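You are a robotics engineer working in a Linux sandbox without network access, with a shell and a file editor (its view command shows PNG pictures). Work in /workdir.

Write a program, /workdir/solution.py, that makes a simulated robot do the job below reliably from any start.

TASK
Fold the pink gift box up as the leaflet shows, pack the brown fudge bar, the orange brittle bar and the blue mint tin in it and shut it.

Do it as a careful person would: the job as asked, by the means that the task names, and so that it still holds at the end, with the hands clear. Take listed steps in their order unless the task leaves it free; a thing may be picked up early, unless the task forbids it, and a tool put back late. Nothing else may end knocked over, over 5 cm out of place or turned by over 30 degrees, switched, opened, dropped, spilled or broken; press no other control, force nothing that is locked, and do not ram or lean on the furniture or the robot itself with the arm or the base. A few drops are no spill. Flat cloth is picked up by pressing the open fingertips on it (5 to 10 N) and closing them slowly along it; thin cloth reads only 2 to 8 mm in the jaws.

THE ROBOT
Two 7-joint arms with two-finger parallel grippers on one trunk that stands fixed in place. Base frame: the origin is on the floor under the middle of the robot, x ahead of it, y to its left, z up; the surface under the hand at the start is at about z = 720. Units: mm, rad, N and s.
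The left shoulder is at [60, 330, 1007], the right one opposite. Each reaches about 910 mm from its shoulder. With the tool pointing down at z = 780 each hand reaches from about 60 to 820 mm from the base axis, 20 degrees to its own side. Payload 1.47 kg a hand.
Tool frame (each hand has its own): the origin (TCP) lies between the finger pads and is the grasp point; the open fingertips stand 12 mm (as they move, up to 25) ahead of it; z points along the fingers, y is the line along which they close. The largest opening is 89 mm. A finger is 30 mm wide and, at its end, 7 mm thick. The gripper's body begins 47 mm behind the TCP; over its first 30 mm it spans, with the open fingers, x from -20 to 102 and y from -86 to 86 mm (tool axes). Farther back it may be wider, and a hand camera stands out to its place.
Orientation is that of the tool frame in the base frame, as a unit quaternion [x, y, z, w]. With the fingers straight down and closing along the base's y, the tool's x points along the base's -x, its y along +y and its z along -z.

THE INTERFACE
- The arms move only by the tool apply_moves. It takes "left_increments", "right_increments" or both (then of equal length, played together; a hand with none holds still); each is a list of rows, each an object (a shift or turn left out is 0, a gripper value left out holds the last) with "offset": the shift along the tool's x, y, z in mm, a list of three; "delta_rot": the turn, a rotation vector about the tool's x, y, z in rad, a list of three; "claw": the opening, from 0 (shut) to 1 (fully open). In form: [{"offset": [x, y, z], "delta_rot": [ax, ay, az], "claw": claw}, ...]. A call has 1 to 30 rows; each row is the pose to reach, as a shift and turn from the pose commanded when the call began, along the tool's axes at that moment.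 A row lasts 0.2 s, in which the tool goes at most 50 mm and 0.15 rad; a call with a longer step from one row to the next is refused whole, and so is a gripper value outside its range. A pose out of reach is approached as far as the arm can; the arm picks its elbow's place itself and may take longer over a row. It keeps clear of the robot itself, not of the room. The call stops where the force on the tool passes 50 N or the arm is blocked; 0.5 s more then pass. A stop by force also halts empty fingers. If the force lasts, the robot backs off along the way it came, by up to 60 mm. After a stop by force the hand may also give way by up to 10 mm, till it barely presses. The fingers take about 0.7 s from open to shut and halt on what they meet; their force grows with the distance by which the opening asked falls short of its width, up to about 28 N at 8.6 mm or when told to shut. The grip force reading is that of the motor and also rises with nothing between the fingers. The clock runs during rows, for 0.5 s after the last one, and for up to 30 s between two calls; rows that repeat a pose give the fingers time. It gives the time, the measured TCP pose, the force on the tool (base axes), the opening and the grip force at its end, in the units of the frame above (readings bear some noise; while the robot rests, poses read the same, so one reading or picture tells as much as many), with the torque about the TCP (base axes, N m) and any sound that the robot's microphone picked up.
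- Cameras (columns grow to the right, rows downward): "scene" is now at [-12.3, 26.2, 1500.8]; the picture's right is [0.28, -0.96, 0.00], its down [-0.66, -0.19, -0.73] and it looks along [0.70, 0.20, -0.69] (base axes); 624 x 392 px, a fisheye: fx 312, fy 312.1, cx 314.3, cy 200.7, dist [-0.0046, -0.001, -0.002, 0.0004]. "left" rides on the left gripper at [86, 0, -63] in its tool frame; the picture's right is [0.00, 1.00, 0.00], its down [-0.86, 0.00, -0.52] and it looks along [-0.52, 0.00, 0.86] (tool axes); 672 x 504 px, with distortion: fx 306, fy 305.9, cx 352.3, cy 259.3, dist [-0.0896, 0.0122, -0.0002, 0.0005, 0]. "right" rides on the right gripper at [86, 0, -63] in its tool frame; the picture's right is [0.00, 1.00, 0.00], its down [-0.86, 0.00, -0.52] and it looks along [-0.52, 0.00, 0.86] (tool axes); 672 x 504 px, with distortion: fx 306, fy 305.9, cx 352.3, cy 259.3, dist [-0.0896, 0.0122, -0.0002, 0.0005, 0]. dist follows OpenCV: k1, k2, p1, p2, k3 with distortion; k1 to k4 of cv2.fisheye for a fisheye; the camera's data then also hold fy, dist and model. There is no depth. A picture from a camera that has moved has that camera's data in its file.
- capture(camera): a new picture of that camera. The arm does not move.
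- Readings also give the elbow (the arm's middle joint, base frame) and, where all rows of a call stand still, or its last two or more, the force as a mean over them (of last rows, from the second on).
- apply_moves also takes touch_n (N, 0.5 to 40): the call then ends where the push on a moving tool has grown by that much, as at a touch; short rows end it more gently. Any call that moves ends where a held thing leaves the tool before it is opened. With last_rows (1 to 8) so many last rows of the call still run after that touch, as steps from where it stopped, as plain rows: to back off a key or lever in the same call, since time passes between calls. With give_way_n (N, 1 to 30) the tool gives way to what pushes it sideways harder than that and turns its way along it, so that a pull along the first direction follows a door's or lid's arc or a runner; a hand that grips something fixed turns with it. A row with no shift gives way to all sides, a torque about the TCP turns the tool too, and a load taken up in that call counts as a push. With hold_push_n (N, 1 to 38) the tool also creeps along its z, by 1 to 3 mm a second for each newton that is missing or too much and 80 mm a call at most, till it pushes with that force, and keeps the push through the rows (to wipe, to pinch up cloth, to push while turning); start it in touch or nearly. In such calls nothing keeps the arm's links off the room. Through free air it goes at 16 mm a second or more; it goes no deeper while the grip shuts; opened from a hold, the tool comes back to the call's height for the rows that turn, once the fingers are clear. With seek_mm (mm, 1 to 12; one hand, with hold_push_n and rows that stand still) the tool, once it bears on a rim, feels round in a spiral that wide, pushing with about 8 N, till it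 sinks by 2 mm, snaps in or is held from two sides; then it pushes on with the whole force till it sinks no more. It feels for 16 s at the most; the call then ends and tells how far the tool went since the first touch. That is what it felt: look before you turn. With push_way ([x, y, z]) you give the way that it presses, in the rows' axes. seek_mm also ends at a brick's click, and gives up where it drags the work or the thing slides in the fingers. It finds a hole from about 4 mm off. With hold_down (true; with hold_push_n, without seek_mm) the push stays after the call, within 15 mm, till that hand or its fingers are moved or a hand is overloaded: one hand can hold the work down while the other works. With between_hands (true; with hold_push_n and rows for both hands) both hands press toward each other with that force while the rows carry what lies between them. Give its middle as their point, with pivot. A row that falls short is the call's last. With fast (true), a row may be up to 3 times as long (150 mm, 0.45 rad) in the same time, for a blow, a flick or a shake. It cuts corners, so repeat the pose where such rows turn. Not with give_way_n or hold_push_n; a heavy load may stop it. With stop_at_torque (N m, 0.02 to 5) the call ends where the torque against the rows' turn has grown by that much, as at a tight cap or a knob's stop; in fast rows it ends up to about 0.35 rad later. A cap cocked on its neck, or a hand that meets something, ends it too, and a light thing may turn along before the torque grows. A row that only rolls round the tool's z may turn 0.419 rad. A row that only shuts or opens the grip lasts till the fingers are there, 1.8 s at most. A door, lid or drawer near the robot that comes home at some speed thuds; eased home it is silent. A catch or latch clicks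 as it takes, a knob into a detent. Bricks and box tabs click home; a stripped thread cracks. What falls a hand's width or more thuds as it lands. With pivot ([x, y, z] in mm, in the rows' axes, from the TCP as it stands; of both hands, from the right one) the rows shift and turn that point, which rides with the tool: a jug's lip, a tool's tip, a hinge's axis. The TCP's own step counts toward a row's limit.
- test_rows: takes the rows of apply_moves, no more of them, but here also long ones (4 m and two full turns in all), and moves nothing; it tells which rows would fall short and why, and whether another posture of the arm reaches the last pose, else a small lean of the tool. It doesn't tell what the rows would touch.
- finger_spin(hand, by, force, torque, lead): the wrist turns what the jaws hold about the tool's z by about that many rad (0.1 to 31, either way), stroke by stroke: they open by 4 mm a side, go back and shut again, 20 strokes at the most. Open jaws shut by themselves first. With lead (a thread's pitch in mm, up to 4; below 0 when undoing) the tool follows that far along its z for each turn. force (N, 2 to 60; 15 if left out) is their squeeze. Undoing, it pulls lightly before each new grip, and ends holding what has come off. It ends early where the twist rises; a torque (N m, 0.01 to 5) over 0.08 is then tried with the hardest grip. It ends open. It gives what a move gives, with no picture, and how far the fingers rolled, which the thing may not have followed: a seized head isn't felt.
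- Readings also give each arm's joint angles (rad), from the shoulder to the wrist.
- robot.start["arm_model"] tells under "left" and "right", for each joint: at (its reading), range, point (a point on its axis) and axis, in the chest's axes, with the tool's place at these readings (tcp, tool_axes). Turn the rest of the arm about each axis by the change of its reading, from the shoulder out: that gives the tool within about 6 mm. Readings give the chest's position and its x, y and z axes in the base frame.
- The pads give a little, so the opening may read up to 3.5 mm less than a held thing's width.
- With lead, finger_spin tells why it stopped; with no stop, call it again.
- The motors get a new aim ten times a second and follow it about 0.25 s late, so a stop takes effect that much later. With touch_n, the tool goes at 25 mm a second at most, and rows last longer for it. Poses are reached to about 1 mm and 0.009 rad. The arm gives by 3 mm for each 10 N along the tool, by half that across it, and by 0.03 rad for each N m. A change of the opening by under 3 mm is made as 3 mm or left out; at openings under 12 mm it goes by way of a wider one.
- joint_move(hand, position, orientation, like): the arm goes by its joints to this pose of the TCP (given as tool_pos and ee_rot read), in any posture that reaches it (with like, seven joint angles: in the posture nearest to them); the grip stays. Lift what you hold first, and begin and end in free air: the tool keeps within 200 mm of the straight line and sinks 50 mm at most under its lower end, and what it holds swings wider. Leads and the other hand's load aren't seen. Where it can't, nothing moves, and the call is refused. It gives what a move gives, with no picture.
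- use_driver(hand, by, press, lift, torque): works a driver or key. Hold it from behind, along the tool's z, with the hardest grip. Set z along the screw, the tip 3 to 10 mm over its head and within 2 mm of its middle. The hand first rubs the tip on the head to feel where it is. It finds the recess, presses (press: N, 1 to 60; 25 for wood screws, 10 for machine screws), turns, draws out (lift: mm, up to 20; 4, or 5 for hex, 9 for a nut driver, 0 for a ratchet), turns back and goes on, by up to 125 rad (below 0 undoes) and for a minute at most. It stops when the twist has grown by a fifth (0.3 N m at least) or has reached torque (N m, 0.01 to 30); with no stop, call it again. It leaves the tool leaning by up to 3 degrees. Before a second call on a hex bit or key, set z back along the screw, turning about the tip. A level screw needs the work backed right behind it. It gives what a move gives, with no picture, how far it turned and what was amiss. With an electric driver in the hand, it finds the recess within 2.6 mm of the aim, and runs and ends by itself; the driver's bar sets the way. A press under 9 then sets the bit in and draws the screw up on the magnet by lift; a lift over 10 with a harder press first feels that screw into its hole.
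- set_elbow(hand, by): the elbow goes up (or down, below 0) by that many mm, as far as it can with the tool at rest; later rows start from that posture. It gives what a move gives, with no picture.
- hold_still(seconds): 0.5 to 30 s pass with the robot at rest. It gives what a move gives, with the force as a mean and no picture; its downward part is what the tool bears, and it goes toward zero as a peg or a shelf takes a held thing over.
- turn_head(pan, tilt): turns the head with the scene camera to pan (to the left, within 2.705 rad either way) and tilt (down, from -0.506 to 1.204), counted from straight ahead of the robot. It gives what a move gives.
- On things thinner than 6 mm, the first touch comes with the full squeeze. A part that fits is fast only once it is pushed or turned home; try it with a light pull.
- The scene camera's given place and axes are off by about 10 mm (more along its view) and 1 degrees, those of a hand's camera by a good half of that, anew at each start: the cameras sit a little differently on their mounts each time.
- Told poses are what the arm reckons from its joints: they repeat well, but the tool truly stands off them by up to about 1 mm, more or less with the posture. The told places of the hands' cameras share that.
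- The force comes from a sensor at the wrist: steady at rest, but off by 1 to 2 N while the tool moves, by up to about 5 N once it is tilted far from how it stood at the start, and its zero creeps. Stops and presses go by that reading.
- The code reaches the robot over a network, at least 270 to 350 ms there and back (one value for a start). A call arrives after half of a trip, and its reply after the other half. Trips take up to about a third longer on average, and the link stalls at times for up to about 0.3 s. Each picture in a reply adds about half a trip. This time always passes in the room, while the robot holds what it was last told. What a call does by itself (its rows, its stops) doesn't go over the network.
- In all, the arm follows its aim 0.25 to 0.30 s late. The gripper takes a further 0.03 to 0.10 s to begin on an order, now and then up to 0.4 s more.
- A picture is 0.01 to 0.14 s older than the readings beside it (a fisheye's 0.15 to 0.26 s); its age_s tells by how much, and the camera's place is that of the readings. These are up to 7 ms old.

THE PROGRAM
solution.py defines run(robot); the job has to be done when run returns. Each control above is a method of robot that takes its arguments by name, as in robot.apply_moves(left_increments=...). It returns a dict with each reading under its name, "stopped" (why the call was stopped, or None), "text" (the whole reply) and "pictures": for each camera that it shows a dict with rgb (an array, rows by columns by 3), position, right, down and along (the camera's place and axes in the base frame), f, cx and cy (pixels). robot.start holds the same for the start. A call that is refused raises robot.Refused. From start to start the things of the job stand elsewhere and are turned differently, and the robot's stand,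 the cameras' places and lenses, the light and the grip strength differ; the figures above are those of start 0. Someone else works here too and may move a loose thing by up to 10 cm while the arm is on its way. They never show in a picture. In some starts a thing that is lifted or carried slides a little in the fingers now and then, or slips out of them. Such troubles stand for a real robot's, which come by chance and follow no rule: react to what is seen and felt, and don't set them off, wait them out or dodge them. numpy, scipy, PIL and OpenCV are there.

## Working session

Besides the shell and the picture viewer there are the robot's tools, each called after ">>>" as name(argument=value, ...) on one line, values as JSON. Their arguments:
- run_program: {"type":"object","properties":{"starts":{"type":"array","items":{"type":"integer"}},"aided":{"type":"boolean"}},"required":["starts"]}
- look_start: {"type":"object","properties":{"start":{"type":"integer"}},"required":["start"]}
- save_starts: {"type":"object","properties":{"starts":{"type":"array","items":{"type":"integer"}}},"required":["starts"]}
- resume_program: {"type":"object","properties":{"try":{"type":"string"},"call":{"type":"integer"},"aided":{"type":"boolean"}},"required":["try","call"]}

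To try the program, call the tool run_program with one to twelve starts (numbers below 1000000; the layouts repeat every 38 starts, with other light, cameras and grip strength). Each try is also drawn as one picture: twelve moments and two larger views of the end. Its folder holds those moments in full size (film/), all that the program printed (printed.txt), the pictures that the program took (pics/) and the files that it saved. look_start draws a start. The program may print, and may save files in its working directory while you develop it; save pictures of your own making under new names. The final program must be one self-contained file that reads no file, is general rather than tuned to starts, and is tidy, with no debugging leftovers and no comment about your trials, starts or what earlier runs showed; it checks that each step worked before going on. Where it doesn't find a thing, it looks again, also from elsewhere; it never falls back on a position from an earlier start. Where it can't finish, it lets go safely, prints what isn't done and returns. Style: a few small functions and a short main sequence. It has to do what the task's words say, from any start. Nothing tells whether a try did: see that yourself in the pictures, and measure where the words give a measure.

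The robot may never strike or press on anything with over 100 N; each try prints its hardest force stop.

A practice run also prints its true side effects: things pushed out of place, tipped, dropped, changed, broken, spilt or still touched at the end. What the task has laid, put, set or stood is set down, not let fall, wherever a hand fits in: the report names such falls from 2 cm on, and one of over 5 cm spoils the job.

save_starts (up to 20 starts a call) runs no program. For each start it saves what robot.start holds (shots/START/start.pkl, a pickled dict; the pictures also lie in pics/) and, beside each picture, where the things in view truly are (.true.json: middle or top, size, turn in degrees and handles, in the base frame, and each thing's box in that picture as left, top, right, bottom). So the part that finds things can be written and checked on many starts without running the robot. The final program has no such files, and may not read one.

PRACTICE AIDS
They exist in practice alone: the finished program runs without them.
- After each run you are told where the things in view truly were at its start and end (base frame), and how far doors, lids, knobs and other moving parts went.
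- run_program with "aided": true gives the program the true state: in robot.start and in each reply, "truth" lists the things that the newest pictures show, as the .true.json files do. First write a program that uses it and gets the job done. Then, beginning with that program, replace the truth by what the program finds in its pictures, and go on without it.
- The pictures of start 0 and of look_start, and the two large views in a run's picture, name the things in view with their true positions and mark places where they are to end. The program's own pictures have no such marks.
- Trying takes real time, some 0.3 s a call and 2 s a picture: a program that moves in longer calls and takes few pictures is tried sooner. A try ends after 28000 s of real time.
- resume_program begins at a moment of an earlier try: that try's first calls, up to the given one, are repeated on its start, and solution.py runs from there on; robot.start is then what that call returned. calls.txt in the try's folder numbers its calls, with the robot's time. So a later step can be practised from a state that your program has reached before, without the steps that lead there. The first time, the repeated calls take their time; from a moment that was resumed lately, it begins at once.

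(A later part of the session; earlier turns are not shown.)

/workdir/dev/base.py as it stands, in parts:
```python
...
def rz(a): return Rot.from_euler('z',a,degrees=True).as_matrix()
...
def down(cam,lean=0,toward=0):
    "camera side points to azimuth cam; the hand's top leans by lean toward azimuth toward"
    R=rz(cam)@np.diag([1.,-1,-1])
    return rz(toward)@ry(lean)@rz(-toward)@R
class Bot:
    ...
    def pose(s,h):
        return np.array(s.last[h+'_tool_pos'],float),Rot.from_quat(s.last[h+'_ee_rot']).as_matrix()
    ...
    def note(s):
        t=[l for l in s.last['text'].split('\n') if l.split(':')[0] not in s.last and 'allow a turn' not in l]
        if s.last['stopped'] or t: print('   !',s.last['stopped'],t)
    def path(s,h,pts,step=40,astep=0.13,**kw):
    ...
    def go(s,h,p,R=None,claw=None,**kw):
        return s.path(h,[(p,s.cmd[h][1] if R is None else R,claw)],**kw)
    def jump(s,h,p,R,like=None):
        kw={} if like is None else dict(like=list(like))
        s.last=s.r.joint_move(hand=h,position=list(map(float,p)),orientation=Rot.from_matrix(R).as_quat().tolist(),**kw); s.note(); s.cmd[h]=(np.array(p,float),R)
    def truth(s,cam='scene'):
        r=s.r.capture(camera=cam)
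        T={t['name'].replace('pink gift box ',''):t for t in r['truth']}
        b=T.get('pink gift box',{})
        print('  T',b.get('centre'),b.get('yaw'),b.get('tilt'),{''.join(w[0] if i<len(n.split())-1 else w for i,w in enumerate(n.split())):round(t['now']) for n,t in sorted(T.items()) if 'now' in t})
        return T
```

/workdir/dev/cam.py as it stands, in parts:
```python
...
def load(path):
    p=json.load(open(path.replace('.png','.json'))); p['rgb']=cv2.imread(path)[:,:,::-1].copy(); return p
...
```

View /workdir/runs/005_start11/film.png

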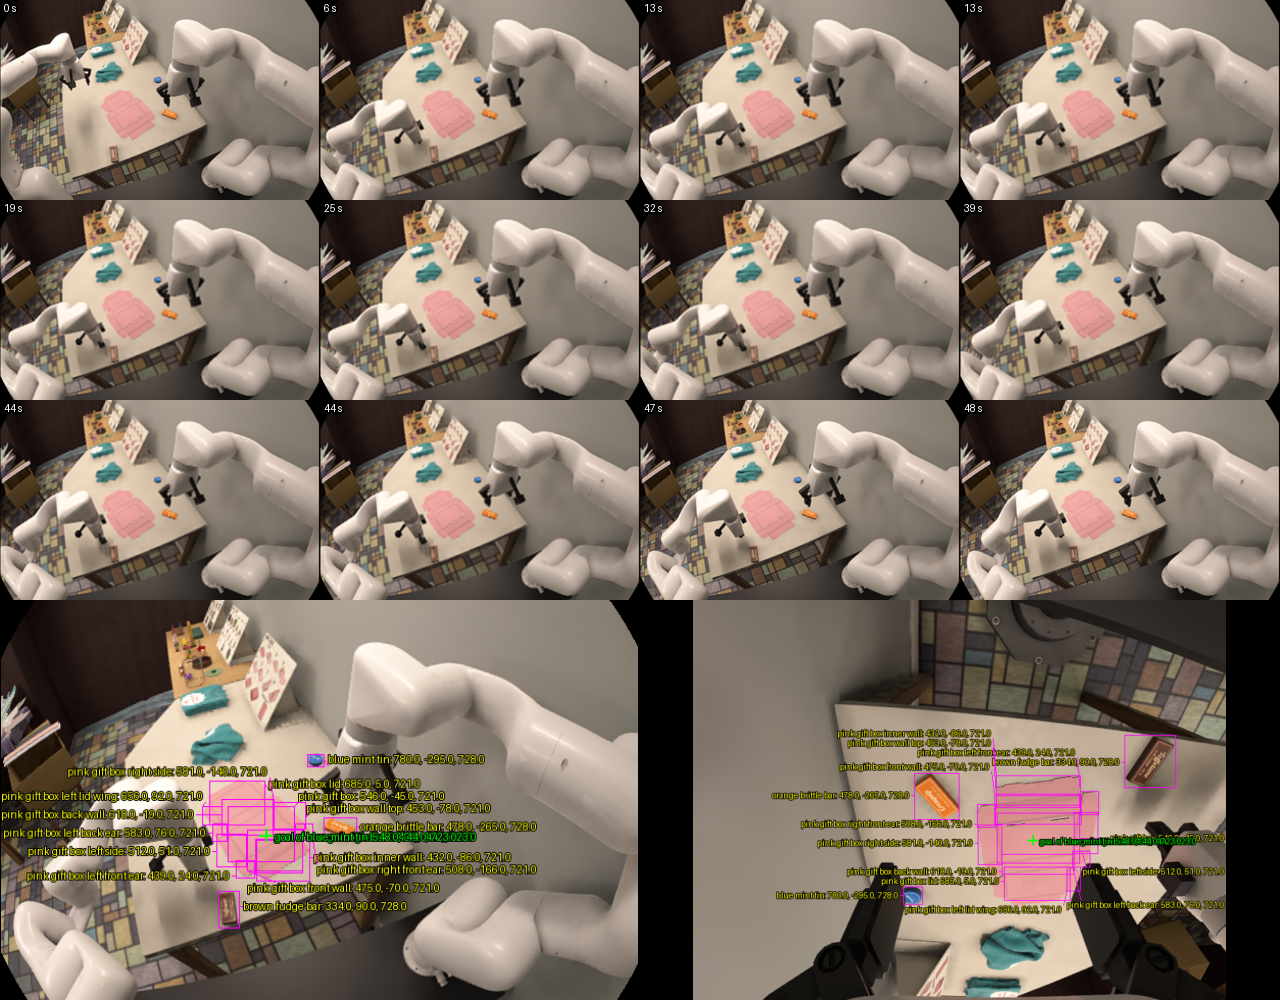

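```bash
cd /workdir && python3 - <<'E'
import pickle,numpy as np
for s in range(38):
    d=pickle.load(open(f'shots/{s}/start.pkl','rb'))
    print(s,np.round(d['left_tool_pos']),np.round(d['left_joint angles'],1),np.round(d['right_tool_pos']),np.round(d['right_joint angles'],1),np.round(d['right_elbow']),np.round(d['chest position'])[2], np.round(d['right_ee_rot'],1))
E
```

```text
0 [458.  71. 998.] [ 0.4 -0.   0.1  2.   0.   1.2 -2.6] [ 380. -370. 1021.] [-1.  -0.7  0.7  2.4  0.4  1.4  2.6] [  -2. -180. 1256.] 1007.0 [0. 1. 0. 0.]
1 [ 536.   32. 1056.] [ 0.2  0.3  0.5  1.4 -0.2  1.4 -2.5] [ 405. -322.  967.] [-1.  -0.7  0.8  2.4  0.5  1.2  2.7] [   4. -184. 1260.] 1007.0 [ 0.  1. -0.  0.]
2 [491.  20. 980.] [ 0.2  0.2  0.5  1.8 -0.1  1.2 -2.4] [ 305. -349. 1034.] [-1.1 -1.1  0.6  2.5  0.5  1.7  2.4] [ -27. -105. 1182.] 1007.0 [0. 1. 0. 0.]
3 [459.  62. 962.] [ 0.4  0.   0.2  2.  -0.   1.1 -2.5] [ 490. -370. 1005.] [-1.1 -0.3  0.9  2.1  0.2  1.2  2.9] [  78. -269. 1298.] 1007.0 [0. 1. 0. 0.]
4 [523.  88. 954.] [ 0.1  0.2  0.4  1.8 -0.1  1.1 -2.6] [ 440. -390.  963.] [-1.1 -0.5  0.9  2.3  0.4  1.1  2.7] [  56. -222. 1284.] 1007.0 [0. 1. 0. 0.]
5 [ 446.  122. 1001.] [ 0.8 -0.1 -0.3  2.1 -0.   1.2 -2.6] [ 339. -197.  974.] [ 0.5 -0.6 -0.   2.5 -0.   1.2 -2.7] [ -39. -384. 1283.] 1007.0 [0. 1. 0. 0.]
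6 [460.  54. 972.] [ 0.4  0.1  0.2  2.  -0.   1.1 -2.5] [ 464. -393. 1061.] [-1.  -0.3  0.8  2.   0.2  1.4  2.8] [  60. -257. 1296.] 1007.0 [-0.  1.  0.  0.]
7 [ 449.  115. 1000.] [ 0.6 -0.1 -0.1  2.1 -0.   1.2 -2.6] [ 543. -362.  969.] [-1.9 -0.7  1.5  1.9  0.7  1.4  2.5] [ 165. -166. 1232.] 1007.0 [-0.  1.  0.  0.]
8 [454.  90. 978.] [ 0.5 -0.   0.1  2.   0.   1.1 -2.6] [ 336. -202. 1011.] [ 0.4 -0.6 -0.   2.5 -0.   1.3 -2.7] [ -50. -383. 1278.] 1007.0 [0. 1. 0. 0.]
9 [553. 109. 963.] [-0.1  0.3  0.5  1.8 -0.2  1.2 -2.6] [ 447. -295. 1031.] [-0.9 -0.5  0.8  2.2  0.4  1.3  2.9] [  26. -221. 1282.] 1007.0 [0. 1. 0. 0.]
10 [463.  15. 989.] [ 0.4  0.1  0.2  1.8 -0.   1.2 -2.4] [ 399. -423. 1060.] [-1.2 -0.6  0.7  2.2  0.4  1.5  2.5] [  41. -194. 1271.] 1007.0 [ 0.  1. -0. -0.]
11 [636. 177. 967.] [-0.1  0.5  0.5  1.5 -0.2  1.3 -2.7] [ 321. -224. 1048.] [ 0.3 -0.7  0.1  2.4  0.   1.4 -2.8] [ -81. -366. 1267.] 1007.0 [0. 1. 0. 0.]
12 [457. -71. 976.] [ 0.6  0.3  0.2  1.6 -0.1  1.2 -2.3] [ 437. -462. 1048.] [-1.3 -0.4  0.8  2.1  0.3  1.4  2.6] [  70. -244. 1292.] 1007.0 [ 0.  1. -0. -0.]
13 [ 390.   40. 1054.] [ 0.6 -0.1  0.1  1.9  0.   1.3 -2.4] [ 324. -221.  979.] [ 0.6 -0.7 -0.2  2.6 -0.1  1.2 -2.6] [ -52. -421. 1268.] 1007.0 [0. 1. 0. 0.]
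14 [571. 222. 954.] [ 2.2 -0.7 -1.7  1.8 -0.7  1.3 -2.4] [ 402. -229. 1031.] [ 0.7 -0.4 -0.3  2.3 -0.1  1.3 -2.7] [   9. -396. 1293.] 1007.0 [-0.  1.  0. -0.]
15 [528.  17. 968.] [ 0.2  0.3  0.4  1.6 -0.2  1.2 -2.5] [ 382. -322.  963.] [-0.9 -0.8  0.8  2.5  0.5  1.3  2.7] [ -14. -166. 1244.] 1007.0 [-0.  1.  0.  0.]
16 [ 390.   36. 1062.] [ 0.6 -0.1  0.1  1.9  0.   1.4 -2.4] [ 445. -412. 1062.] [-1.1 -0.4  0.8  2.1  0.3  1.4  2.7] [  56. -238. 1290.] 1007.0 [0. 1. 0. 0.]
17 [462.  38. 978.] [ 0.4  0.1  0.2  1.9 -0.   1.1 -2.5] [ 432. -408. 1062.] [-1.2 -0.5  0.8  2.1  0.3  1.4  2.6] [  53. -215. 1281.] 1007.0 [0. 1. 0. 0.]
18 [ 463.    4. 1052.] [ 0.5  0.1  0.2  1.6 -0.   1.4 -2.4] [ 418. -460. 1062.] [-1.1 -0.4  0.6  2.1  0.2  1.4  2.6] [  50. -244. 1292.] 1007.0 [0. 1. 0. 0.]
19 [454.  92. 998.] [ 0.5 -0.1  0.1  2.   0.   1.2 -2.6] [ 438. -382. 1032.] [-1.  -0.5  0.7  2.2  0.3  1.3  2.7] [  38. -229. 1286.] 1007.0 [0. 1. 0. 0.]
20 [ 461.   43. 1016.] [ 0.4  0.1  0.2  1.8 -0.   1.3 -2.5] [ 489. -390.  992.] [-1.2 -0.2  1.   2.1  0.2  1.2  2.8] [  84. -275. 1299.] 1007.0 [0. 1. 0. 0.]
21 [ 388.   54. 1062.] [ 0.7 -0.2  0.   2.   0.   1.4 -2.4] [ 460. -375. 1050.] [-1.  -0.4  0.8  2.1  0.3  1.4  2.8] [  52. -248. 1293.] 1007.0 [0. 1. 0. 0.]
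22 [460.  48. 986.] [ 0.4  0.1  0.2  1.9 -0.   1.2 -2.5] [ 441. -398. 1057.] [-1.1 -0.4  0.7  2.1  0.3  1.4  2.7] [  48. -233. 1288.] 1007.0 [0. 1. 0. 0.]
23 [ 390.   33. 1063.] [ 0.7 -0.1  0.   1.9  0.   1.4 -2.4] [ 452. -429. 1025.] [-1.1 -0.4  0.8  2.1  0.3  1.3  2.7] [  63. -254. 1295.] 1007.0 [0. 1. 0. 0.]
24 [ 459.  401. 1062.] [-0.8 -0.3  0.6  2.   0.2  1.4  2.8] [ 544.  -28. 1036.] [ 0.2  0.4  0.4  1.4 -0.1  1.4 -2.5] [ 197. -278. 1266.] 1007.0 [0. 1. 0. 0.]
25 [ 390.   36. 1062.] [ 0.7 -0.1  0.   1.9  0.   1.4 -2.4] [ 451. -286. 1030.] [ 1.1 -0.5 -0.8  2.1 -0.3  1.3 -2.7] [  50. -433. 1286.] 1007.0 [0. 1. 0. 0.]
26 [ 462.   28. 1022.] [ 0.5  0.1  0.2  1.8 -0.   1.3 -2.5] [ 472. -437. 1016.] [-1.1 -0.3  0.8  2.1  0.2  1.2  2.7] [  77. -279. 1300.] 1007.0 [-0.  1.  0.  0.]
27 [ 463.   16. 1037.] [ 0.4  0.1  0.2  1.7 -0.   1.3 -2.5] [ 392. -316.  956.] [-1.  -0.7  0.9  2.5  0.6  1.3  2.7] [  -3. -166. 1247.] 1007.0 [ 0.  1.  0. -0.]
28 [462.  31. 960.] [ 0.4  0.1  0.3  1.9 -0.   1.1 -2.5] [ 474. -435. 1056.] [-1.1 -0.3  0.8  2.   0.2  1.4  2.7] [  76. -281. 1300.] 1007.0 [ 0.  1. -0. -0.]
29 [ 544.   -4. 1005.] [ 0.3  0.4  0.4  1.4 -0.2  1.3 -2.4] [ 418. -392. 1062.] [-1.1 -0.5  0.7  2.1  0.3  1.4  2.6] [  32. -212. 1279.] 1007.0 [-0.  1.  0.  0.]
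30 [ 451.  104. 1013.] [ 0.6 -0.1 -0.1  2.  -0.   1.2 -2.6] [ 419. -331. 1013.] [-1.  -0.6  0.8  2.3  0.4  1.3  2.8] [  13. -200. 1271.] 1007.0 [0. 1. 0. 0.]
31 [455.  85. 997.] [ 0.5 -0.   0.1  2.   0.   1.2 -2.6] [ 490. -358.  977.] [-1.3 -0.3  1.1  2.2  0.3  1.2  2.8] [  84. -248. 1292.] 1007.0 [0. 1. 0. 0.]
32 [463.  -5. 974.] [ 0.5  0.2  0.2  1.8 -0.   1.2 -2.4] [ 455. -442. 1011.] [-1.1 -0.3  0.8  2.1  0.2  1.2  2.7] [  69. -263. 1297.] 1007.0 [0. 1. 0. 0.]
33 [461. -46. 970.] [ 0.6  0.3  0.2  1.7 -0.   1.2 -2.4] [ 443. -463.  980.] [-1.1 -0.3  0.7  2.2  0.2  1.1  2.6] [  69. -273. 1299.] 1007.0 [ 0.  1. -0. -0.]
34 [464. 157. 984.] [ 0.8 -0.1 -0.4  2.1 -0.   1.1 -2.7] [ 454. -211.  995.] [ 0.9 -0.2 -0.5  2.2 -0.1  1.2 -2.7] [  62. -367. 1302.] 1007.0 [0. 1. 0. 0.]
35 [562. 118. 955.] [-0.1  0.3  0.5  1.7 -0.2  1.1 -2.6] [ 325. -218.  983.] [ 0.4 -0.7  0.   2.6  0.   1.2 -2.7] [ -66. -383. 1271.] 1007.0 [-0.  1. -0.  0.]
36 [ 420.  195. 1063.] [ 1.4 -0.5 -0.8  2.1 -0.4  1.5 -2.4] [ 548. -247.  981.] [-0.3  0.1  0.5  1.9 -0.   1.2 -2.9] [ 135. -327. 1295.] 1007.0 [ 0.  1. -0.  0.]
37 [459.  62. 975.] [ 0.4  0.   0.2  2.  -0.   1.1 -2.5] [ 432. -314. 1024.] [-1.1 -0.6  0.9  2.2  0.5  1.4  2.7] [  27. -179. 1261.] 1007.0 [0. 1. 0. 0.]
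```

```bash
cd /workdir
cat >> dev/base.py <<'E'
def tiplen(w): return np.sqrt(55**2-(w/2-8.9)**2)-29.9
HOME={'left':[0.45,0.0,0.0,2.0,0.0,1.15,0.5],'right':[0.45,0.0,0.0,2.0,0.0,1.15,0.5]}
def home(b):
    b.jump('left',(450,170,980),down(0),HOME['left']); print(b.last['left_joint angles'],b.last['left_elbow'])
    b.jump('right',(450,-190,980),down(0),HOME['right']); print(b.last['right_joint angles'],b.last['right_elbow'])
class Box:
    def __init__(s,c,yaw): s.c=np.array([c[0],c[1],720.]); s.yaw=yaw; s.R=rz(yaw)
    def p(s,*a): return s.c+s.R@np.array(a,float).ravel()
    def inv(s,p): return s.R.T@(np.array(p)-s.c)
    def tool(s,tip,R,at=(0,0),w=0):
        "pose with the tip point (at: tool x,y) on tip; both in box axes"
        R=s.R@R
        return s.p(tip)-R@np.array([at[0],at[1],tiplen(w)]),R
def show(b,B,h,at=(0,0),w=0,tag=''):
    p,R=b.pose(h)
    print(tag,h[0],B.inv(p+R@np.array([at[0],at[1],tiplen(w)])),'F',B.R.T@b.last[h+'_ft_force'],'q',np.round(b.last[h+'_joint angles'],1))
E
cat > dev/t1.py <<'E'
def run(robot):
    b=Bot(robot); home(b)
    B=Box((546,-45),-70)
    Rh=down(0,25,0)
    b.path('right',[(*B.tool((30,0,120),Rh,(15,0)),0),B.tool((30,0,12),Rh,(15,0))])
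    b.go('right',*B.tool((30,0,-3),Rh,(15,0)),touch_n=3,step=3); show(b,B,'right',(15,0))
    Rw=down(180)
    b.go('left',b.cmd['left'][0],down(90),0)
    b.path('left',[(*B.tool((-130,0,120),Rw,(-15,0)),0),B.tool((-130,0,10),Rw,(-15,0))])
    b.go('left',*B.tool((-130,0,-3),Rw,(-15,0)),touch_n=2,step=2); show(b,B,'left',(-15,0))
    z0=B.inv(b.pose('left')[0])[2]-tiplen(0)
    b.go('left',*B.tool((-130,0,z0+0.4),Rw,(-15,0))); show(b,B,'left',(-15,0))
    b.path('right',[b.cmd['right']]*4,hold_push_n=15,hold_down=True); show(b,B,'right',(15,0))
    b.truth('left')
    for x in (-124,-123,-122,-121,-120,-119,-118):
        b.path('left',[B.tool((x,0,z0+0.4),Rw,(-15,0))]*3); show(b,B,'left',(-15,0))
        if (B.R.T@b.last['left_ft_force'])[0]<-3: break
    r=-x-81.5
    for a in (5,10,20,30,45,60):
        t=np.radians(a)
        b.path('left',[B.tool((-81.5-r*np.cos(t),0,z0+0.4+r*np.sin(t)),Rw,(-15,0))]*3,step=4); show(b,B,'left',(-15,0),tag=a)
        b.truth('left')
    b.go('left',*B.tool((-150,0,40),Rw,(-15,0)),step=5)
    b.truth('left')
    b.truth('right')
E
cat dev/base.py dev/t1.py > solution.py
```

```text
(no output)
```

>>> run_program(starts=[11], aided=true)

```text
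start 11: the program ran to its end; ended at 49 s after 28 calls; force stops 0; side effects: gift box is still touched; picture: runs/006_start11/film.png
truly, at the start (base frame, mm): pink gift box middle [546.0, -45.0, 721.0], turned -70.0 degrees; brown fudge bar middle [334.0, 90.0, 728.0], turned -5.0 degrees; pink gift box inside top [548.0, -44.0, 723.0], turned -70.0 degrees; orange brittle bar middle [478.0, -265.0, 728.0], turned -134.0 degrees; blue mint tin middle [780.0, -295.0, 728.0], turned -140.0 degrees; pink gift box left lid wing middle [656.0, 92.0, 721.0], turned to 0.0 degrees (shut 90.0, open 0.0); pink gift box left back ear middle [583.0, 76.0, 721.0], turned to 0.0 degrees (shut 90.0, open 0.0); pink gift box left side middle [512.0, 51.0, 721.0], turned to -0.0 degrees (shut 90.0, open 0.0); pink gift box lid middle [685.0, 5.0, 721.0], turned to 0.0 degrees (shut 90.0, open 0.0); pink gift box lid flap middle [747.0, 28.0, 721.0], turned to 0.0 degrees (shut 90.0, open 0.0); pink gift box back wall middle [618.0, -19.0, 721.0], turned to 0.0 degrees (shut 90.0, open 0.0); pink gift box left front ear middle [439.0, 24.0, 721.0], turned to -0.0 degrees (shut 90.0, open 0.0); pink gift box right lid wing middle [718.0, -79.0, 721.0], turned to 0.0 degrees (shut 90.0, open 0.0); pink gift box inner wall middle [432.0, -86.0, 721.0], turned to 0.0 degrees (shut 90.0, open 0.0); pink gift box right back ear middle [652.0, -114.0, 721.0], turned to 0.0 degrees (shut 90.0, open 0.0); pink gift box right front ear middle [508.0, -166.0, 721.0], turned to -0.0 degrees (shut 90.0, open 0.0)
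truly, at the end (base frame, mm): pink gift box middle [549.0, -42.0, 721.0], turned -70.0 degrees; brown fudge bar middle [334.0, 90.0, 728.0], turned -5.0 degrees; pink gift box inside top [550.0, -42.0, 723.0], turned -70.0 degrees; orange brittle bar middle [478.0, -265.0, 728.0], turned -134.0 degrees; pink gift box right side middle [583.0, -137.0, 722.0], turned to 0.0 degrees (shut 90.0, open 0.0); pink gift box front wall middle [477.0, -68.0, 722.0], turned to 0.0 degrees (shut 90.0, open 0.0); pink gift box back wall middle [620.0, -16.0, 722.0], turned to 0.0 degrees (shut 90.0, open 0.0); pink gift box left side middle [514.0, 53.0, 722.0], turned to 1.3 degrees (shut 90.0, open 0.0); pink gift box wall top middle [455.0, -76.0, 722.0], turned to -0.0 degrees (shut 90.0, open 0.0); pink gift box right front ear middle [510.0, -163.0, 722.0], turned to 0.0 degrees (shut 90.0, open 0.0); pink gift box right back ear middle [654.0, -111.0, 722.0], turned to 0.0 degrees (shut 90.0, open 0.0); pink gift box left front ear middle [441.0, 26.0, 722.0], turned to 0.0 degrees (shut 90.0, open 0.0); pink gift box left back ear middle [585.0, 78.0, 722.0], turned to 0.0 degrees (shut 90.0, open 0.0); pink gift box inner wall middle [434.0, -84.0, 722.0], turned to -0.0 degrees (shut 90.0, open 0.0); pink gift box lid middle [687.0, 8.0, 722.0], turned to -0.0 degrees (shut 90.0, open 0.0); pink gift box right lid wing middle [720.0, -77.0, 722.0], turned to 0.0 degrees (shut 90.0, open 0.0)
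truly, parts that move: pink gift box left lid wing turns from 90 (shut) to 0 (open) degrees: 0 at the start, 0 to 0 on the way, 0 at the end; pink gift box left back ear turns from 90 (shut) to 0 (open) degrees: 0 at the start, 0 to 0 on the way, 0 at the end; pink gift box left side turns from 90 (shut) to 0 (open) degrees: -0 at the start, -0 to 2.9 on the way, 1.3 at the end; pink gift box lid turns from 90 (shut) to 0 (open) degrees: 0 at the start, 0 to 0 on the way, -0 at the end; pink gift box lid flap turns from 90 (shut) to 0 (open) degrees: 0 at the start, 0 to 0 on the way, 0 at the end; pink gift box back wall turns from 90 (shut) to 0 (open) degrees: 0 at the start, 0 to 0 on the way, 0 at the end; pink gift box left front ear turns from 90 (shut) to 0 (open) degrees: -0 at the start, -0 to -0 on the way, 0 at the end; pink gift box right lid wing turns from 90 (shut) to 0 (open) degrees: 0 at the start, 0 to 0 on the way, 0 at the end
s the tool got []
 l [-130.1   -0.7   -0. ] F [-0.1 -0.2  0.3] q [ 0.3  0.5  0.2  2.1 -0.1  0.5  2.5]
 l [-129.4    0.2   -0. ] F [-0.2 -0.2 -0.2] q [ 0.3  0.5  0.2  2.1 -0.1  0.5  2.5]
 r [28.8  2.   3.3] F [ 3.2 -5.8 15.9] q [0.3 0.6 0.  1.8 0.6 0.8 1.1]
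  T [548.0, -43.0, 721.0] -70.0 0 {'bwall': 0, 'fwall': 0, 'iwall': 0, 'lbear': 0, 'lfear': 0, 'lside': 0, 'lid': 0, 'rbear': 0, 'rfear': 0, 'rside': 0, 'wtop': 0}
 l [-123.4    0.4    0.6] F [-0.4 -0.1 -0.3] q [ 0.3  0.5  0.2  2.1 -0.1  0.6  2.5]
 l [-122.3    0.2    0.4] F [-1.2  0.3  0. ] q [ 0.3  0.5  0.2  2.1 -0.1  0.6  2.5]
 l [-122.4    0.2    0.3] F [-3.1 -0.1  0.5] q [ 0.4  0.5  0.2  2.1 -0.1  0.6  2.5]
5 l [-122.3    0.5    3. ] F [-3.   0.3 -0.9] q [ 0.4  0.5  0.2  2.1 -0.1  0.6  2.5]
  T [548.0, -43.0, 721.0] -70.0 0 {'bwall': 0, 'fwall': 0, 'iwall': 0, 'lbear': 0, 'lfear': 0, 'lside': 3, 'lid': 0, 'rbear': 0, 'rfear': 0, 'rside': 0, 'wtop': 0}
10 l [-120.2    0.3    7.5] F [-0.3 -0.1 -0.2] q [ 0.4  0.5  0.2  2.1 -0.1  0.6  2.5]
  T [548.0, -43.0, 721.0] -70.0 0 {'bwall': 0, 'fwall': 0, 'iwall': 0, 'lbear': 0, 'lfear': 0, 'lside': 1, 'lid': 0, 'rbear': 0, 'rfear': 0, 'rside': 0, 'wtop': 0}
20 l [-119.1   -0.1   14.3] F [-0.1 -0.2 -0.4] q [ 0.4  0.5  0.2  2.1 -0.1  0.6  2.5]
  T [548.0, -42.0, 721.0] -70.0 0 {'bwall': 0, 'fwall': 0, 'iwall': 0, 'lbear': 0, 'lfear': 0, 'lside': 1, 'lid': 0, 'rbear': 0, 'rfear': 0, 'rside': 0, 'wtop': 0}
30 l [-116.1    0.3   21. ] F [-0.4  0.  -0.1] q [ 0.4  0.4  0.2  2.1 -0.1  0.6  2.5]
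  T [548.0, -42.0, 721.0] -70.0 0 {'bwall': 0, 'fwall': 0, 'iwall': 0, 'lbear': 0, 'lfear': 0, 'lside': 1, 'lid': 0, 'rbear': 0, 'rfear': 0, 'rside': 0, 'wtop': 0}
45 l [-109.5    0.2   29.3] F [-0.2 -0.  -0.1] q [ 0.4  0.4  0.2  2.1 -0.1  0.6  2.5]
  T [548.0, -42.0, 721.0] -70.0 0 {'bwall': 0, 'fwall': 0, 'iwall': 0, 'lbear': 0, 'lfear': 0, 'lside': 1, 'lid': 0, 'rbear': 0, 'rfear': 0, 'rside': 0, 'wtop': 0}
60 l [-101.     0.5   35.6] F [-0.2 -0.2 -0.1] q [ 0.4  0.4  0.2  2.  -0.1  0.7  2.5]
  T [548.0, -42.0, 721.0] -70.0 0 {'bwall': 0, 'fwall': 0, 'iwall': 0, 'lbear': 0, 'lfear': 0, 'lside': 1, 'lid': 0, 'rbear': 0, 'rfear': 0, 'rside': 0, 'wtop': 0}
  T [549.0, -42.0, 721.0] -70.0 0 {'bwall': 0, 'fwall': 0, 'iwall': 0, 'lbear': 0, 'lfear': 0, 'lside': 1, 'lid': 0, 'rbear': 0, 'rfear': 0, 'rside': 0, 'wtop': 0}
  T [549.0, -42.0, 721.0] -70.0 0 {'bwall': 0, 'fwall': 0, 'iwall': 0, 'lbear': 0, 'lfear': 0, 'lside': 1, 'lid': 0, 'rbear': 0, 'rfear': 0, 'rside': 0, 'wtop': 0}
```

```bash
cd /workdir && head -12 runs/006_start11/printed.txt; cat > dev/mont.py <<'E'
import sys,glob,cv2,numpy as np,os
# mont.py run cam [cols] [scale] [idx...]
run=sorted(glob.glob('/workdir/runs/%03d_*'%int(sys.argv[1])))[0]
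cam=sys.argv[2]; cols=int(sys.argv[3]) if len(sys.argv)>3 else 3; sc=float(sys.argv[4]) if len(sys.argv)>4 else 0.75
f=[x for x in sorted(glob.glob(run+'/pics/*.png')) if not os.path.basename(x).startswith('000') and (cam=='all' or cam in x or (cam=='hand' and 'scene' not in x))]
if len(sys.argv)>5: f=[f[int(i)] for i in sys.argv[5:]]
ims=[]
for x in f:
    im=cv2.imread(x); im=cv2.resize(im,(int(672*sc),int(504*sc)),interpolation=cv2.INTER_AREA if sc<1 else cv2.INTER_CUBIC)
    cv2.putText(im,os.path.basename(x)[:-4],(4,16),0,0.5,(0,255,255),1); ims.append(im)
while len(ims)%cols: ims.append(ims[0]*0)
cv2.imwrite('/workdir/pics/m.png',np.vstack([np.hstack(ims[i:i+cols]) for i in range(0,len(ims),cols)])); print(len(f))
E
python3 dev/mont.py 6 hand 2 1 0 1 -2 -1
```

```text
[0.358, -0.168, 0.03, 2.187, 0.007, 1.121, 0.38] [62.0, 328.0, 1305.1]
[0.312, -0.192, 0.03, 2.21, 0.007, 1.124, 0.342] [55.0, -330.1, 1305.1]
   ! stopped in row 5 (right hand): the force on the tool changed by as much as was asked; the commanded pose now lies on the row's line, as far along as the tool got []
 r [29.7 -0.2  3.6] F [0.1 0.2 0.7] q [0.3 0.6 0.  1.9 0.6 0.8 1.1]
   ! stopped in row 7 (left hand): the force on the tool changed by as much as was asked; the commanded pose now lies on the row's line, as far along as the tool got []
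 l [-130.1   -0.7   -0. ] F [-0.1 -0.2  0.3] q [ 0.3  0.5  0.2  2.1 -0.1  0.5  2.5]
 l [-129.4    0.2   -0. ] F [-0.2 -0.2 -0.2] q [ 0.3  0.5  0.2  2.1 -0.1  0.5  2.5]
 r [28.8  2.   3.3] F [ 3.2 -5.8 15.9] q [0.3 0.6 0.  1.8 0.6 0.8 1.1]
  T [548.0, -43.0, 721.0] -70.0 0 {'bwall': 0, 'fwall': 0, 'iwall': 0, 'lbear': 0, 'lfear': 0, 'lside': 0, 'lid': 0, 'rbear': 0, 'rfear': 0, 'rside': 0, 'wtop': 0}
 l [-123.4    0.4    0.6] F [-0.4 -0.1 -0.3] q [ 0.3  0.5  0.2  2.1 -0.1  0.6  2.5]
 l [-122.3    0.2    0.4] F [-1.2  0.3  0. ] q [ 0.3  0.5  0.2  2.1 -0.1  0.6  2.5]
 l [-122.4    0.2    0.3] F [-3.1 -0.1  0.5] q [ 0.4  0.5  0.2  2.1 -0.1  0.6  2.5]
4
```

View /workdir/pics/m.png

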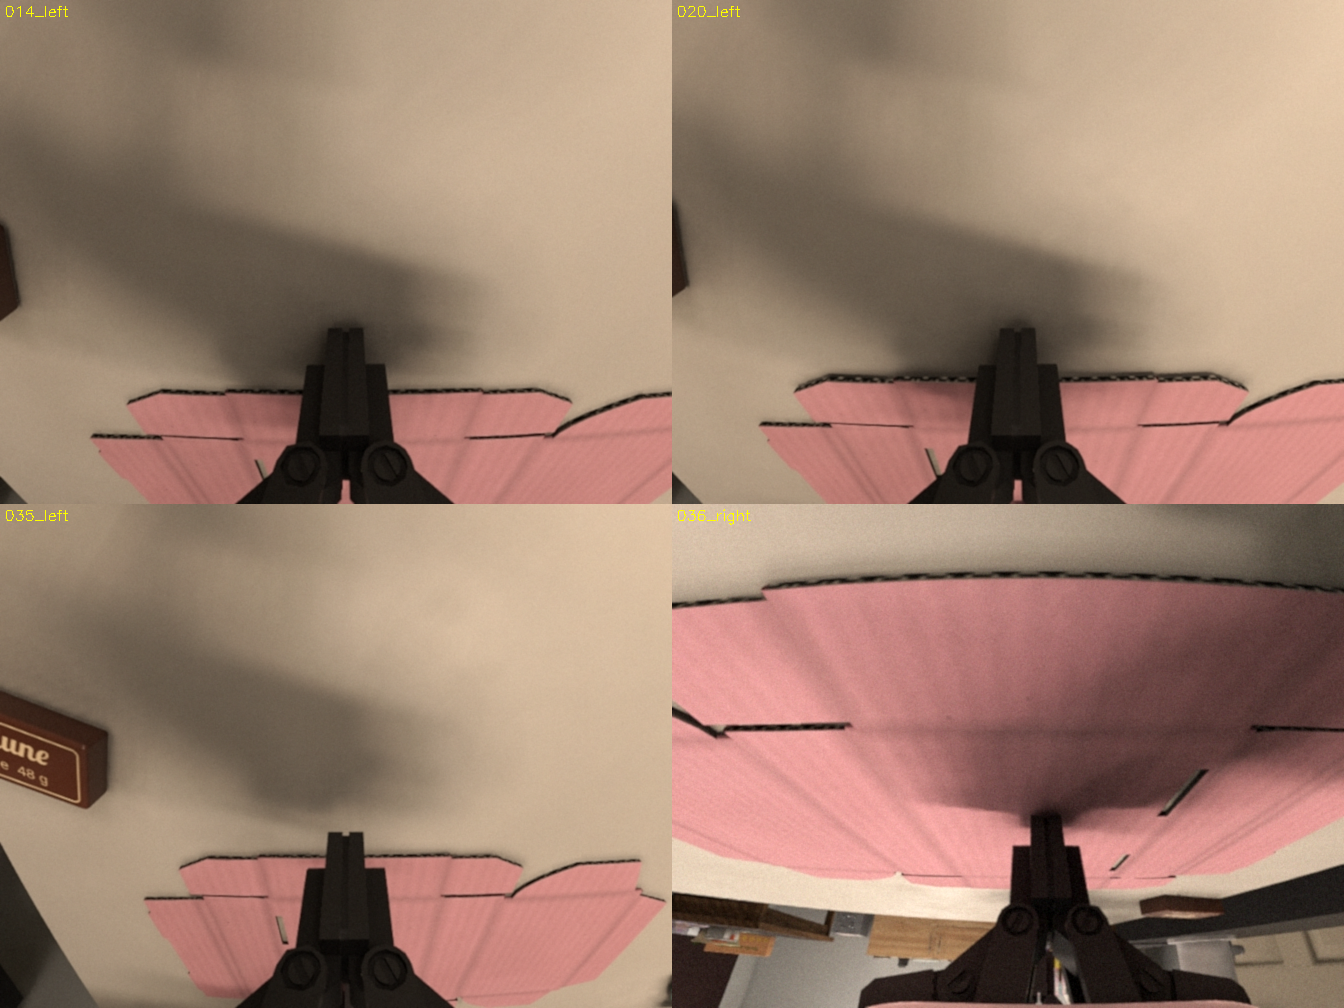

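```bash
cd /workdir && cat runs/006_start11/calls.txt | head -14 | tr '\n' ';'; python3 - <<'E'
import re
s=open('/workdir/dev/base.py').read()
s=s.replace("if s.last['stopped'] or t: print('   !',s.last['stopped'],t)","st=s.last['stopped']\n        if st and 'as much as was asked' in st: st=None\n        if st or t: print('   !',st,t)")
s=s.replace("""{''.join(w[0] if i<len(n.split())-1 else w for i,w in enumerate(n.split())):round(t['now']) for n,t in sorted(T.items()) if 'now' in t})""","""' '.join(''.join(w[0] if i<len(n.split())-1 else w for i,w in enumerate(n.split()))+'=%.0f'%t['now'] for n,t in sorted(T.items()) if abs(t.get('now',0))>0.5))""")
open('/workdir/dev/base.py','w').write(s)
E
cat > dev/t1.py <<'E'
def run(robot):
    b=Bot(robot); home(b)
    B=Box((546,-45),-70)
    Rh=down(0,25,0)
    b.path('right',[(*B.tool((50,0,120),Rh,(15,0)),0),B.tool((50,0,12),Rh,(15,0))])
    b.go('right',*B.tool((50,0,-3),Rh,(15,0)),touch_n=3,step=3)
    b.path('right',[b.cmd['right']]*4,hold_push_n=20,hold_down=True,push_way=list(b.cmd['right'][1].T@[0,0,-1.])); show(b,B,'right',(15,0))
    Rw=down(180)
    b.go('left',b.cmd['left'][0],down(90),0)
    b.path('left',[(*B.tool((-130,0,120),Rw,(-15,0)),0),B.tool((-130,0,10),Rw,(-15,0))])
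    b.go('left',*B.tool((-130,0,-3),Rw,(-15,0)),touch_n=2,step=2)
    z0=B.inv(b.pose('left')[0])[2]-tiplen(0)
    for x in (-124,-123,-122,-121,-120,-119,-118,-117):
        b.path('left',[B.tool((x,0,z0+0.2),Rw,(-15,0))]*3); show(b,B,'left',(-15,0))
        if (B.R.T@b.last['left_ft_force'])[0]<-7: break
    r=-x-81.5
    for a in (3,6,10,15,20,30,45,60):
        t=np.radians(a)
        b.path('left',[B.tool((-81.5-r*np.cos(t),0,z0+0.2+r*np.sin(t)),Rw,(-15,0))]*3,step=2); show(b,B,'left',(-15,0),tag=a)
        b.truth('left')
    b.go('left',*B.tool((-150,0,40),Rw,(-15,0)),step=5)
    b.truth('left')
E
cat dev/base.py dev/t1.py > solution.py
```

```text
1 4.5 s joint_move;2 9.1 s joint_move;3 12.6 s apply_moves;4 14.4 s apply_moves;5 17.9 s apply_moves;6 20.3 s apply_moves;7 22.7 s apply_moves;8 23.8 s apply_moves;9 25.5 s apply_moves;10 25.9 s capture;11 27.7 s apply_moves;12 29.2 s apply_moves;13 30.8 s apply_moves;14 32.2 s apply_moves;
```

>>> run_program(starts=[11], aided=true)

```text
start 11: the program ran to its end; ended at 59 s after 34 calls; force stops 0; side effects: gift box is still touched; picture: runs/007_start11/film.png
truly, at the start (base frame, mm): pink gift box middle [546.0, -45.0, 721.0], turned -70.0 degrees; brown fudge bar middle [334.0, 90.0, 728.0], turned -5.0 degrees; pink gift box inside top [548.0, -44.0, 723.0], turned -70.0 degrees; orange brittle bar middle [478.0, -265.0, 728.0], turned -134.0 degrees; blue mint tin middle [780.0, -295.0, 728.0], turned -140.0 degrees; pink gift box left lid wing middle [656.0, 92.0, 721.0], turned to 0.0 degrees (shut 90.0, open 0.0); pink gift box left back ear middle [583.0, 76.0, 721.0], turned to 0.0 degrees (shut 90.0, open 0.0); pink gift box left side middle [512.0, 51.0,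 721.0], turned to -0.0 degrees (shut 90.0, open 0.0); pink gift box lid middle [685.0, 5.0, 721.0], turned to 0.0 degrees (shut 90.0, open 0.0); pink gift box lid flap middle [747.0, 28.0, 721.0], turned to 0.0 degrees (shut 90.0, open 0.0); pink gift box back wall middle [618.0, -19.0, 721.0], turned to 0.0 degrees (shut 90.0, open 0.0); pink gift box left front ear middle [439.0, 24.0, 721.0], turned to -0.0 degrees (shut 90.0, open 0.0); pink gift box right lid wing middle [718.0, -79.0, 721.0], turned to 0.0 degrees (shut 90.0, open 0.0); pink gift box inner wall middle [432.0, -86.0, 721.0], turned to 0.0 degrees (shut 90.0, open 0.0); pink gift box right back ear middle [652.0, -114.0, 721.0], turned to 0.0 degrees (shut 90.0, open 0.0); pink gift box right front ear middle [508.0, -166.0, 721.0], turned to -0.0 degrees (shut 90.0, open 0.0)
truly, at the end (base frame, mm): pink gift box middle [550.0, -44.0, 721.0], turned -70.0 degrees; brown fudge bar middle [334.0, 90.0, 728.0], turned -5.0 degrees; pink gift box inside top [552.0, -43.0, 723.0], turned -70.0 degrees; orange brittle bar middle [478.0, -265.0, 728.0], turned -134.0 degrees; pink gift box right side middle [585.0, -139.0, 722.0], turned to 0.0 degrees (shut 90.0, open 0.0); pink gift box left side middle [515.0, 51.0, 722.0], turned to 0.7 degrees (shut 90.0, open 0.0); pink gift box front wall middle [478.0, -70.0, 722.0], turned to 0.0 degrees (shut 90.0, open 0.0); pink gift box back wall middle [622.0, -18.0, 722.0], turned to 0.0 degrees (shut 90.0, open 0.0); pink gift box right front ear middle [512.0, -165.0, 722.0], turned to 0.0 degrees (shut 90.0, open 0.0); pink gift box right back ear middle [655.0, -113.0, 722.0], turned to 0.0 degrees (shut 90.0, open 0.0); pink gift box wall top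 middle [457.0, -78.0, 722.0], turned to -0.0 degrees (shut 90.0, open 0.0); pink gift box left front ear middle [443.0, 25.0, 722.0], turned to 0.0 degrees (shut 90.0, open 0.0); pink gift box left back ear middle [586.0, 77.0, 722.0], turned to 0.0 degrees (shut 90.0, open 0.0); pink gift box inner wall middle [436.0, -85.0, 722.0], turned to -0.0 degrees (shut 90.0, open 0.0); pink gift box lid middle [688.0, 7.0, 722.0], turned to -0.0 degrees (shut 90.0, open 0.0); pink gift box right lid wing middle [722.0, -78.0, 722.0], turned to 0.0 degrees (shut 90.0, open 0.0)
truly, parts that move: pink gift box left lid wing turns from 90 (shut) to 0 (open) degrees: 0 at the start, 0 to 0 on the way, 0 at the end; pink gift box left back ear turns from 90 (shut) to 0 (open) degrees: 0 at the start, 0 to 0 on the way, 0 at the end; pink gift box left side turns from 90 (shut) to 0 (open) degrees: -0 at the start, -0 to 5.9 on the way, 0.7 at the end; pink gift box lid turns from 90 (shut) to 0 (open) degrees: 0 at the start, 0 to 0 on the way, -0 at the end; pink gift box lid flap turns from 90 (shut) to 0 (open) degrees: 0 at the start, 0 to 0 on the way, 0 at the end; pink gift box back wall turns from 90 (shut) to 0 (open) degrees: 0 at the start, 0 to 0 on the way, 0 at the end; pink gift box left front ear turns from 90 (shut) to 0 (open) degrees: -0 at the start, -0 to -0 on the way, 0 at the end; pink gift box right lid wing turns from 90 (shut) to 0 (open) degrees: 0 at the start, 0 to 0 on the way, 0 at the end
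[0.38, -0.169, 0.009, 2.187, 0.002, 1.122, 0.386] [62.0, 329.0, 1305.1]
[0.29, -0.192, 0.051, 2.211, 0.012, 1.121, 0.332] [55.0, -329.1, 1305.1]
 r [50.1  1.9  3.4] F [ 0.2 -7.  20.2] q [0.3 0.6 0.  1.8 0.6 0.8 1.1]
 l [-124.    -0.4    0.4] F [ 0.2 -0.2 -0.3] q [ 0.4  0.5  0.2  2.1 -0.1  0.6  2.5]
 l [-122.9   -0.3    0.3] F [-0.5 -0.   0.6] q [ 0.4  0.5  0.1  2.1 -0.1  0.6  2.5]
 l [-121.6   -0.7    0. ] F [ 0.   0.  -0.2] q [ 0.4  0.5  0.2  2.1 -0.1  0.6  2.5]
 l [-121.3   -0.3    0.2] F [-0.9 -0.3 -0.1] q [ 0.4  0.5  0.1  2.1 -0.1  0.6  2.5]
 l [-121.3    0.2    0.6] F [-2.7 -0.4  0.2] q [ 0.4  0.5  0.1  2.1 -0.1  0.6  2.5]
 l [-121.3    0.3    0.2] F [-4.1 -0.1  1.4] q [ 0.4  0.5  0.1  2.1 -0.1  0.6  2.5]
 l [-121.2    0.4    0.2] F [-6.1 -0.8  2. ] q [ 0.4  0.5  0.1  2.1 -0.1  0.6  2.5]
 l [-121.2    0.6   -0. ] F [-8.2 -1.3  3. ] q [ 0.4  0.5  0.1  2.1 -0.1  0.6  2.5]
3 l [-120.8    0.8    0.6] F [-6.1  0.8 -0.6] q [ 0.4  0.5  0.1  2.1 -0.1  0.6  2.5]
  T [549.0, -44.0, 721.0] -70.0 0 lside=1
6 l [-120.6    0.6    2.4] F [-5.7  0.8 -1.1] q [ 0.4  0.5  0.1  2.1 -0.1  0.6  2.5]
  T [549.0, -44.0, 721.0] -70.0 0 lside=3
10 l [-120.4    0.8    4. ] F [-5.2  0.9 -1.6] q [ 0.4  0.5  0.1  2.1 -0.1  0.6  2.5]
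  T [549.0, -44.0, 721.0] -70.0 0 lside=6
15 l [-115.3   -0.1    9.1] F [-0.2 -0.2 -0.4] q [ 0.4  0.5  0.2  2.1 -0.1  0.6  2.5]
  T [550.0, -44.0, 721.0] -70.0 0 lside=1
20 l [-115.     0.2   12.2] F [-0.3 -0.1 -0.4] q [ 0.4  0.5  0.2  2.1 -0.1  0.6  2.5]
  T [550.0, -44.0, 721.0] -70.0 0 lside=1
30 l [-112.6   -0.3   18.2] F [-0.1 -0.1 -0.3] q [ 0.4  0.5  0.2  2.1 -0.1  0.6  2.5]
  T [550.0, -44.0, 721.0] -70.0 0 lside=1
45 l [-106.3   -0.3   25.5] F [-0.5 -0.2 -0.3] q [ 0.4  0.5  0.2  2.1 -0.1  0.6  2.5]
  T [550.0, -44.0, 721.0] -70.0 0 lside=1
60 l [-99.2  -0.4  31. ] F [-0.3 -0.2 -0.5] q [ 0.4  0.5  0.2  2.  -0.1  0.7  2.5]
  T [550.0, -44.0, 721.0] -70.0 0 lside=1
  T [550.0, -44.0, 721.0] -70.0 0 lside=1
```

```bash
cd /workdir && cat > dev/t1.py <<'E'
def run(robot):
    b=Bot(robot); home(b)
    B=Box((546,-45),-70)
    Rh=down(0,25,0)
    b.path('right',[(*B.tool((70,-20,120),Rh,(15,0)),0),B.tool((70,-20,12),Rh,(15,0))])
    b.go('right',*B.tool((70,-20,-3),Rh,(15,0)),touch_n=3,step=3)
    b.path('right',[b.cmd['right']]*4,hold_push_n=20,hold_down=True,push_way=list(b.cmd['right'][1].T@[0,0,-1.])); show(b,B,'right',(15,0))
    Rw=down(90,8,180); W=88.8
    # tool y = z cross x
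    sgn=np.sign(-Rw[0,1]); at=(0,sgn*W/2)
    b.path('left',[(*B.tool((-130,20,120),Rw,at,W),1),B.tool((-130,20,10),Rw,at,W)])
    b.go('left',*B.tool((-130,20,-3),Rw,at,W),touch_n=2,step=2); show(b,B,'left',at,W)
    z0=B.inv(b.pose('left')[0]+b.pose('left')[1]@[*at,tiplen(W)])[2]
    for x in (-124,-123,-122,-121,-120,-119,-118,-117):
        b.path('left',[B.tool((x,20,z0+0.2),Rw,at,W)]*3); show(b,B,'left',at,W)
        if (B.R.T@b.last['left_ft_force'])[0]<-6: break
    r=-x-81.5
    for a in (3,6,10,15,20,30,45,60):
        t=np.radians(a)
        b.path('left',[B.tool((-81.5-r*np.cos(t),20,z0+0.2+r*np.sin(t)),Rw,at,W)]*3,step=2); show(b,B,'left',at,W,tag=a)
        b.truth('left')
    b.go('left',*B.tool((-130,20,50),Rw,at,W),step=5)
    b.truth('left')
E
cat dev/base.py dev/t1.py > solution.py
```

```text
(no output)
```

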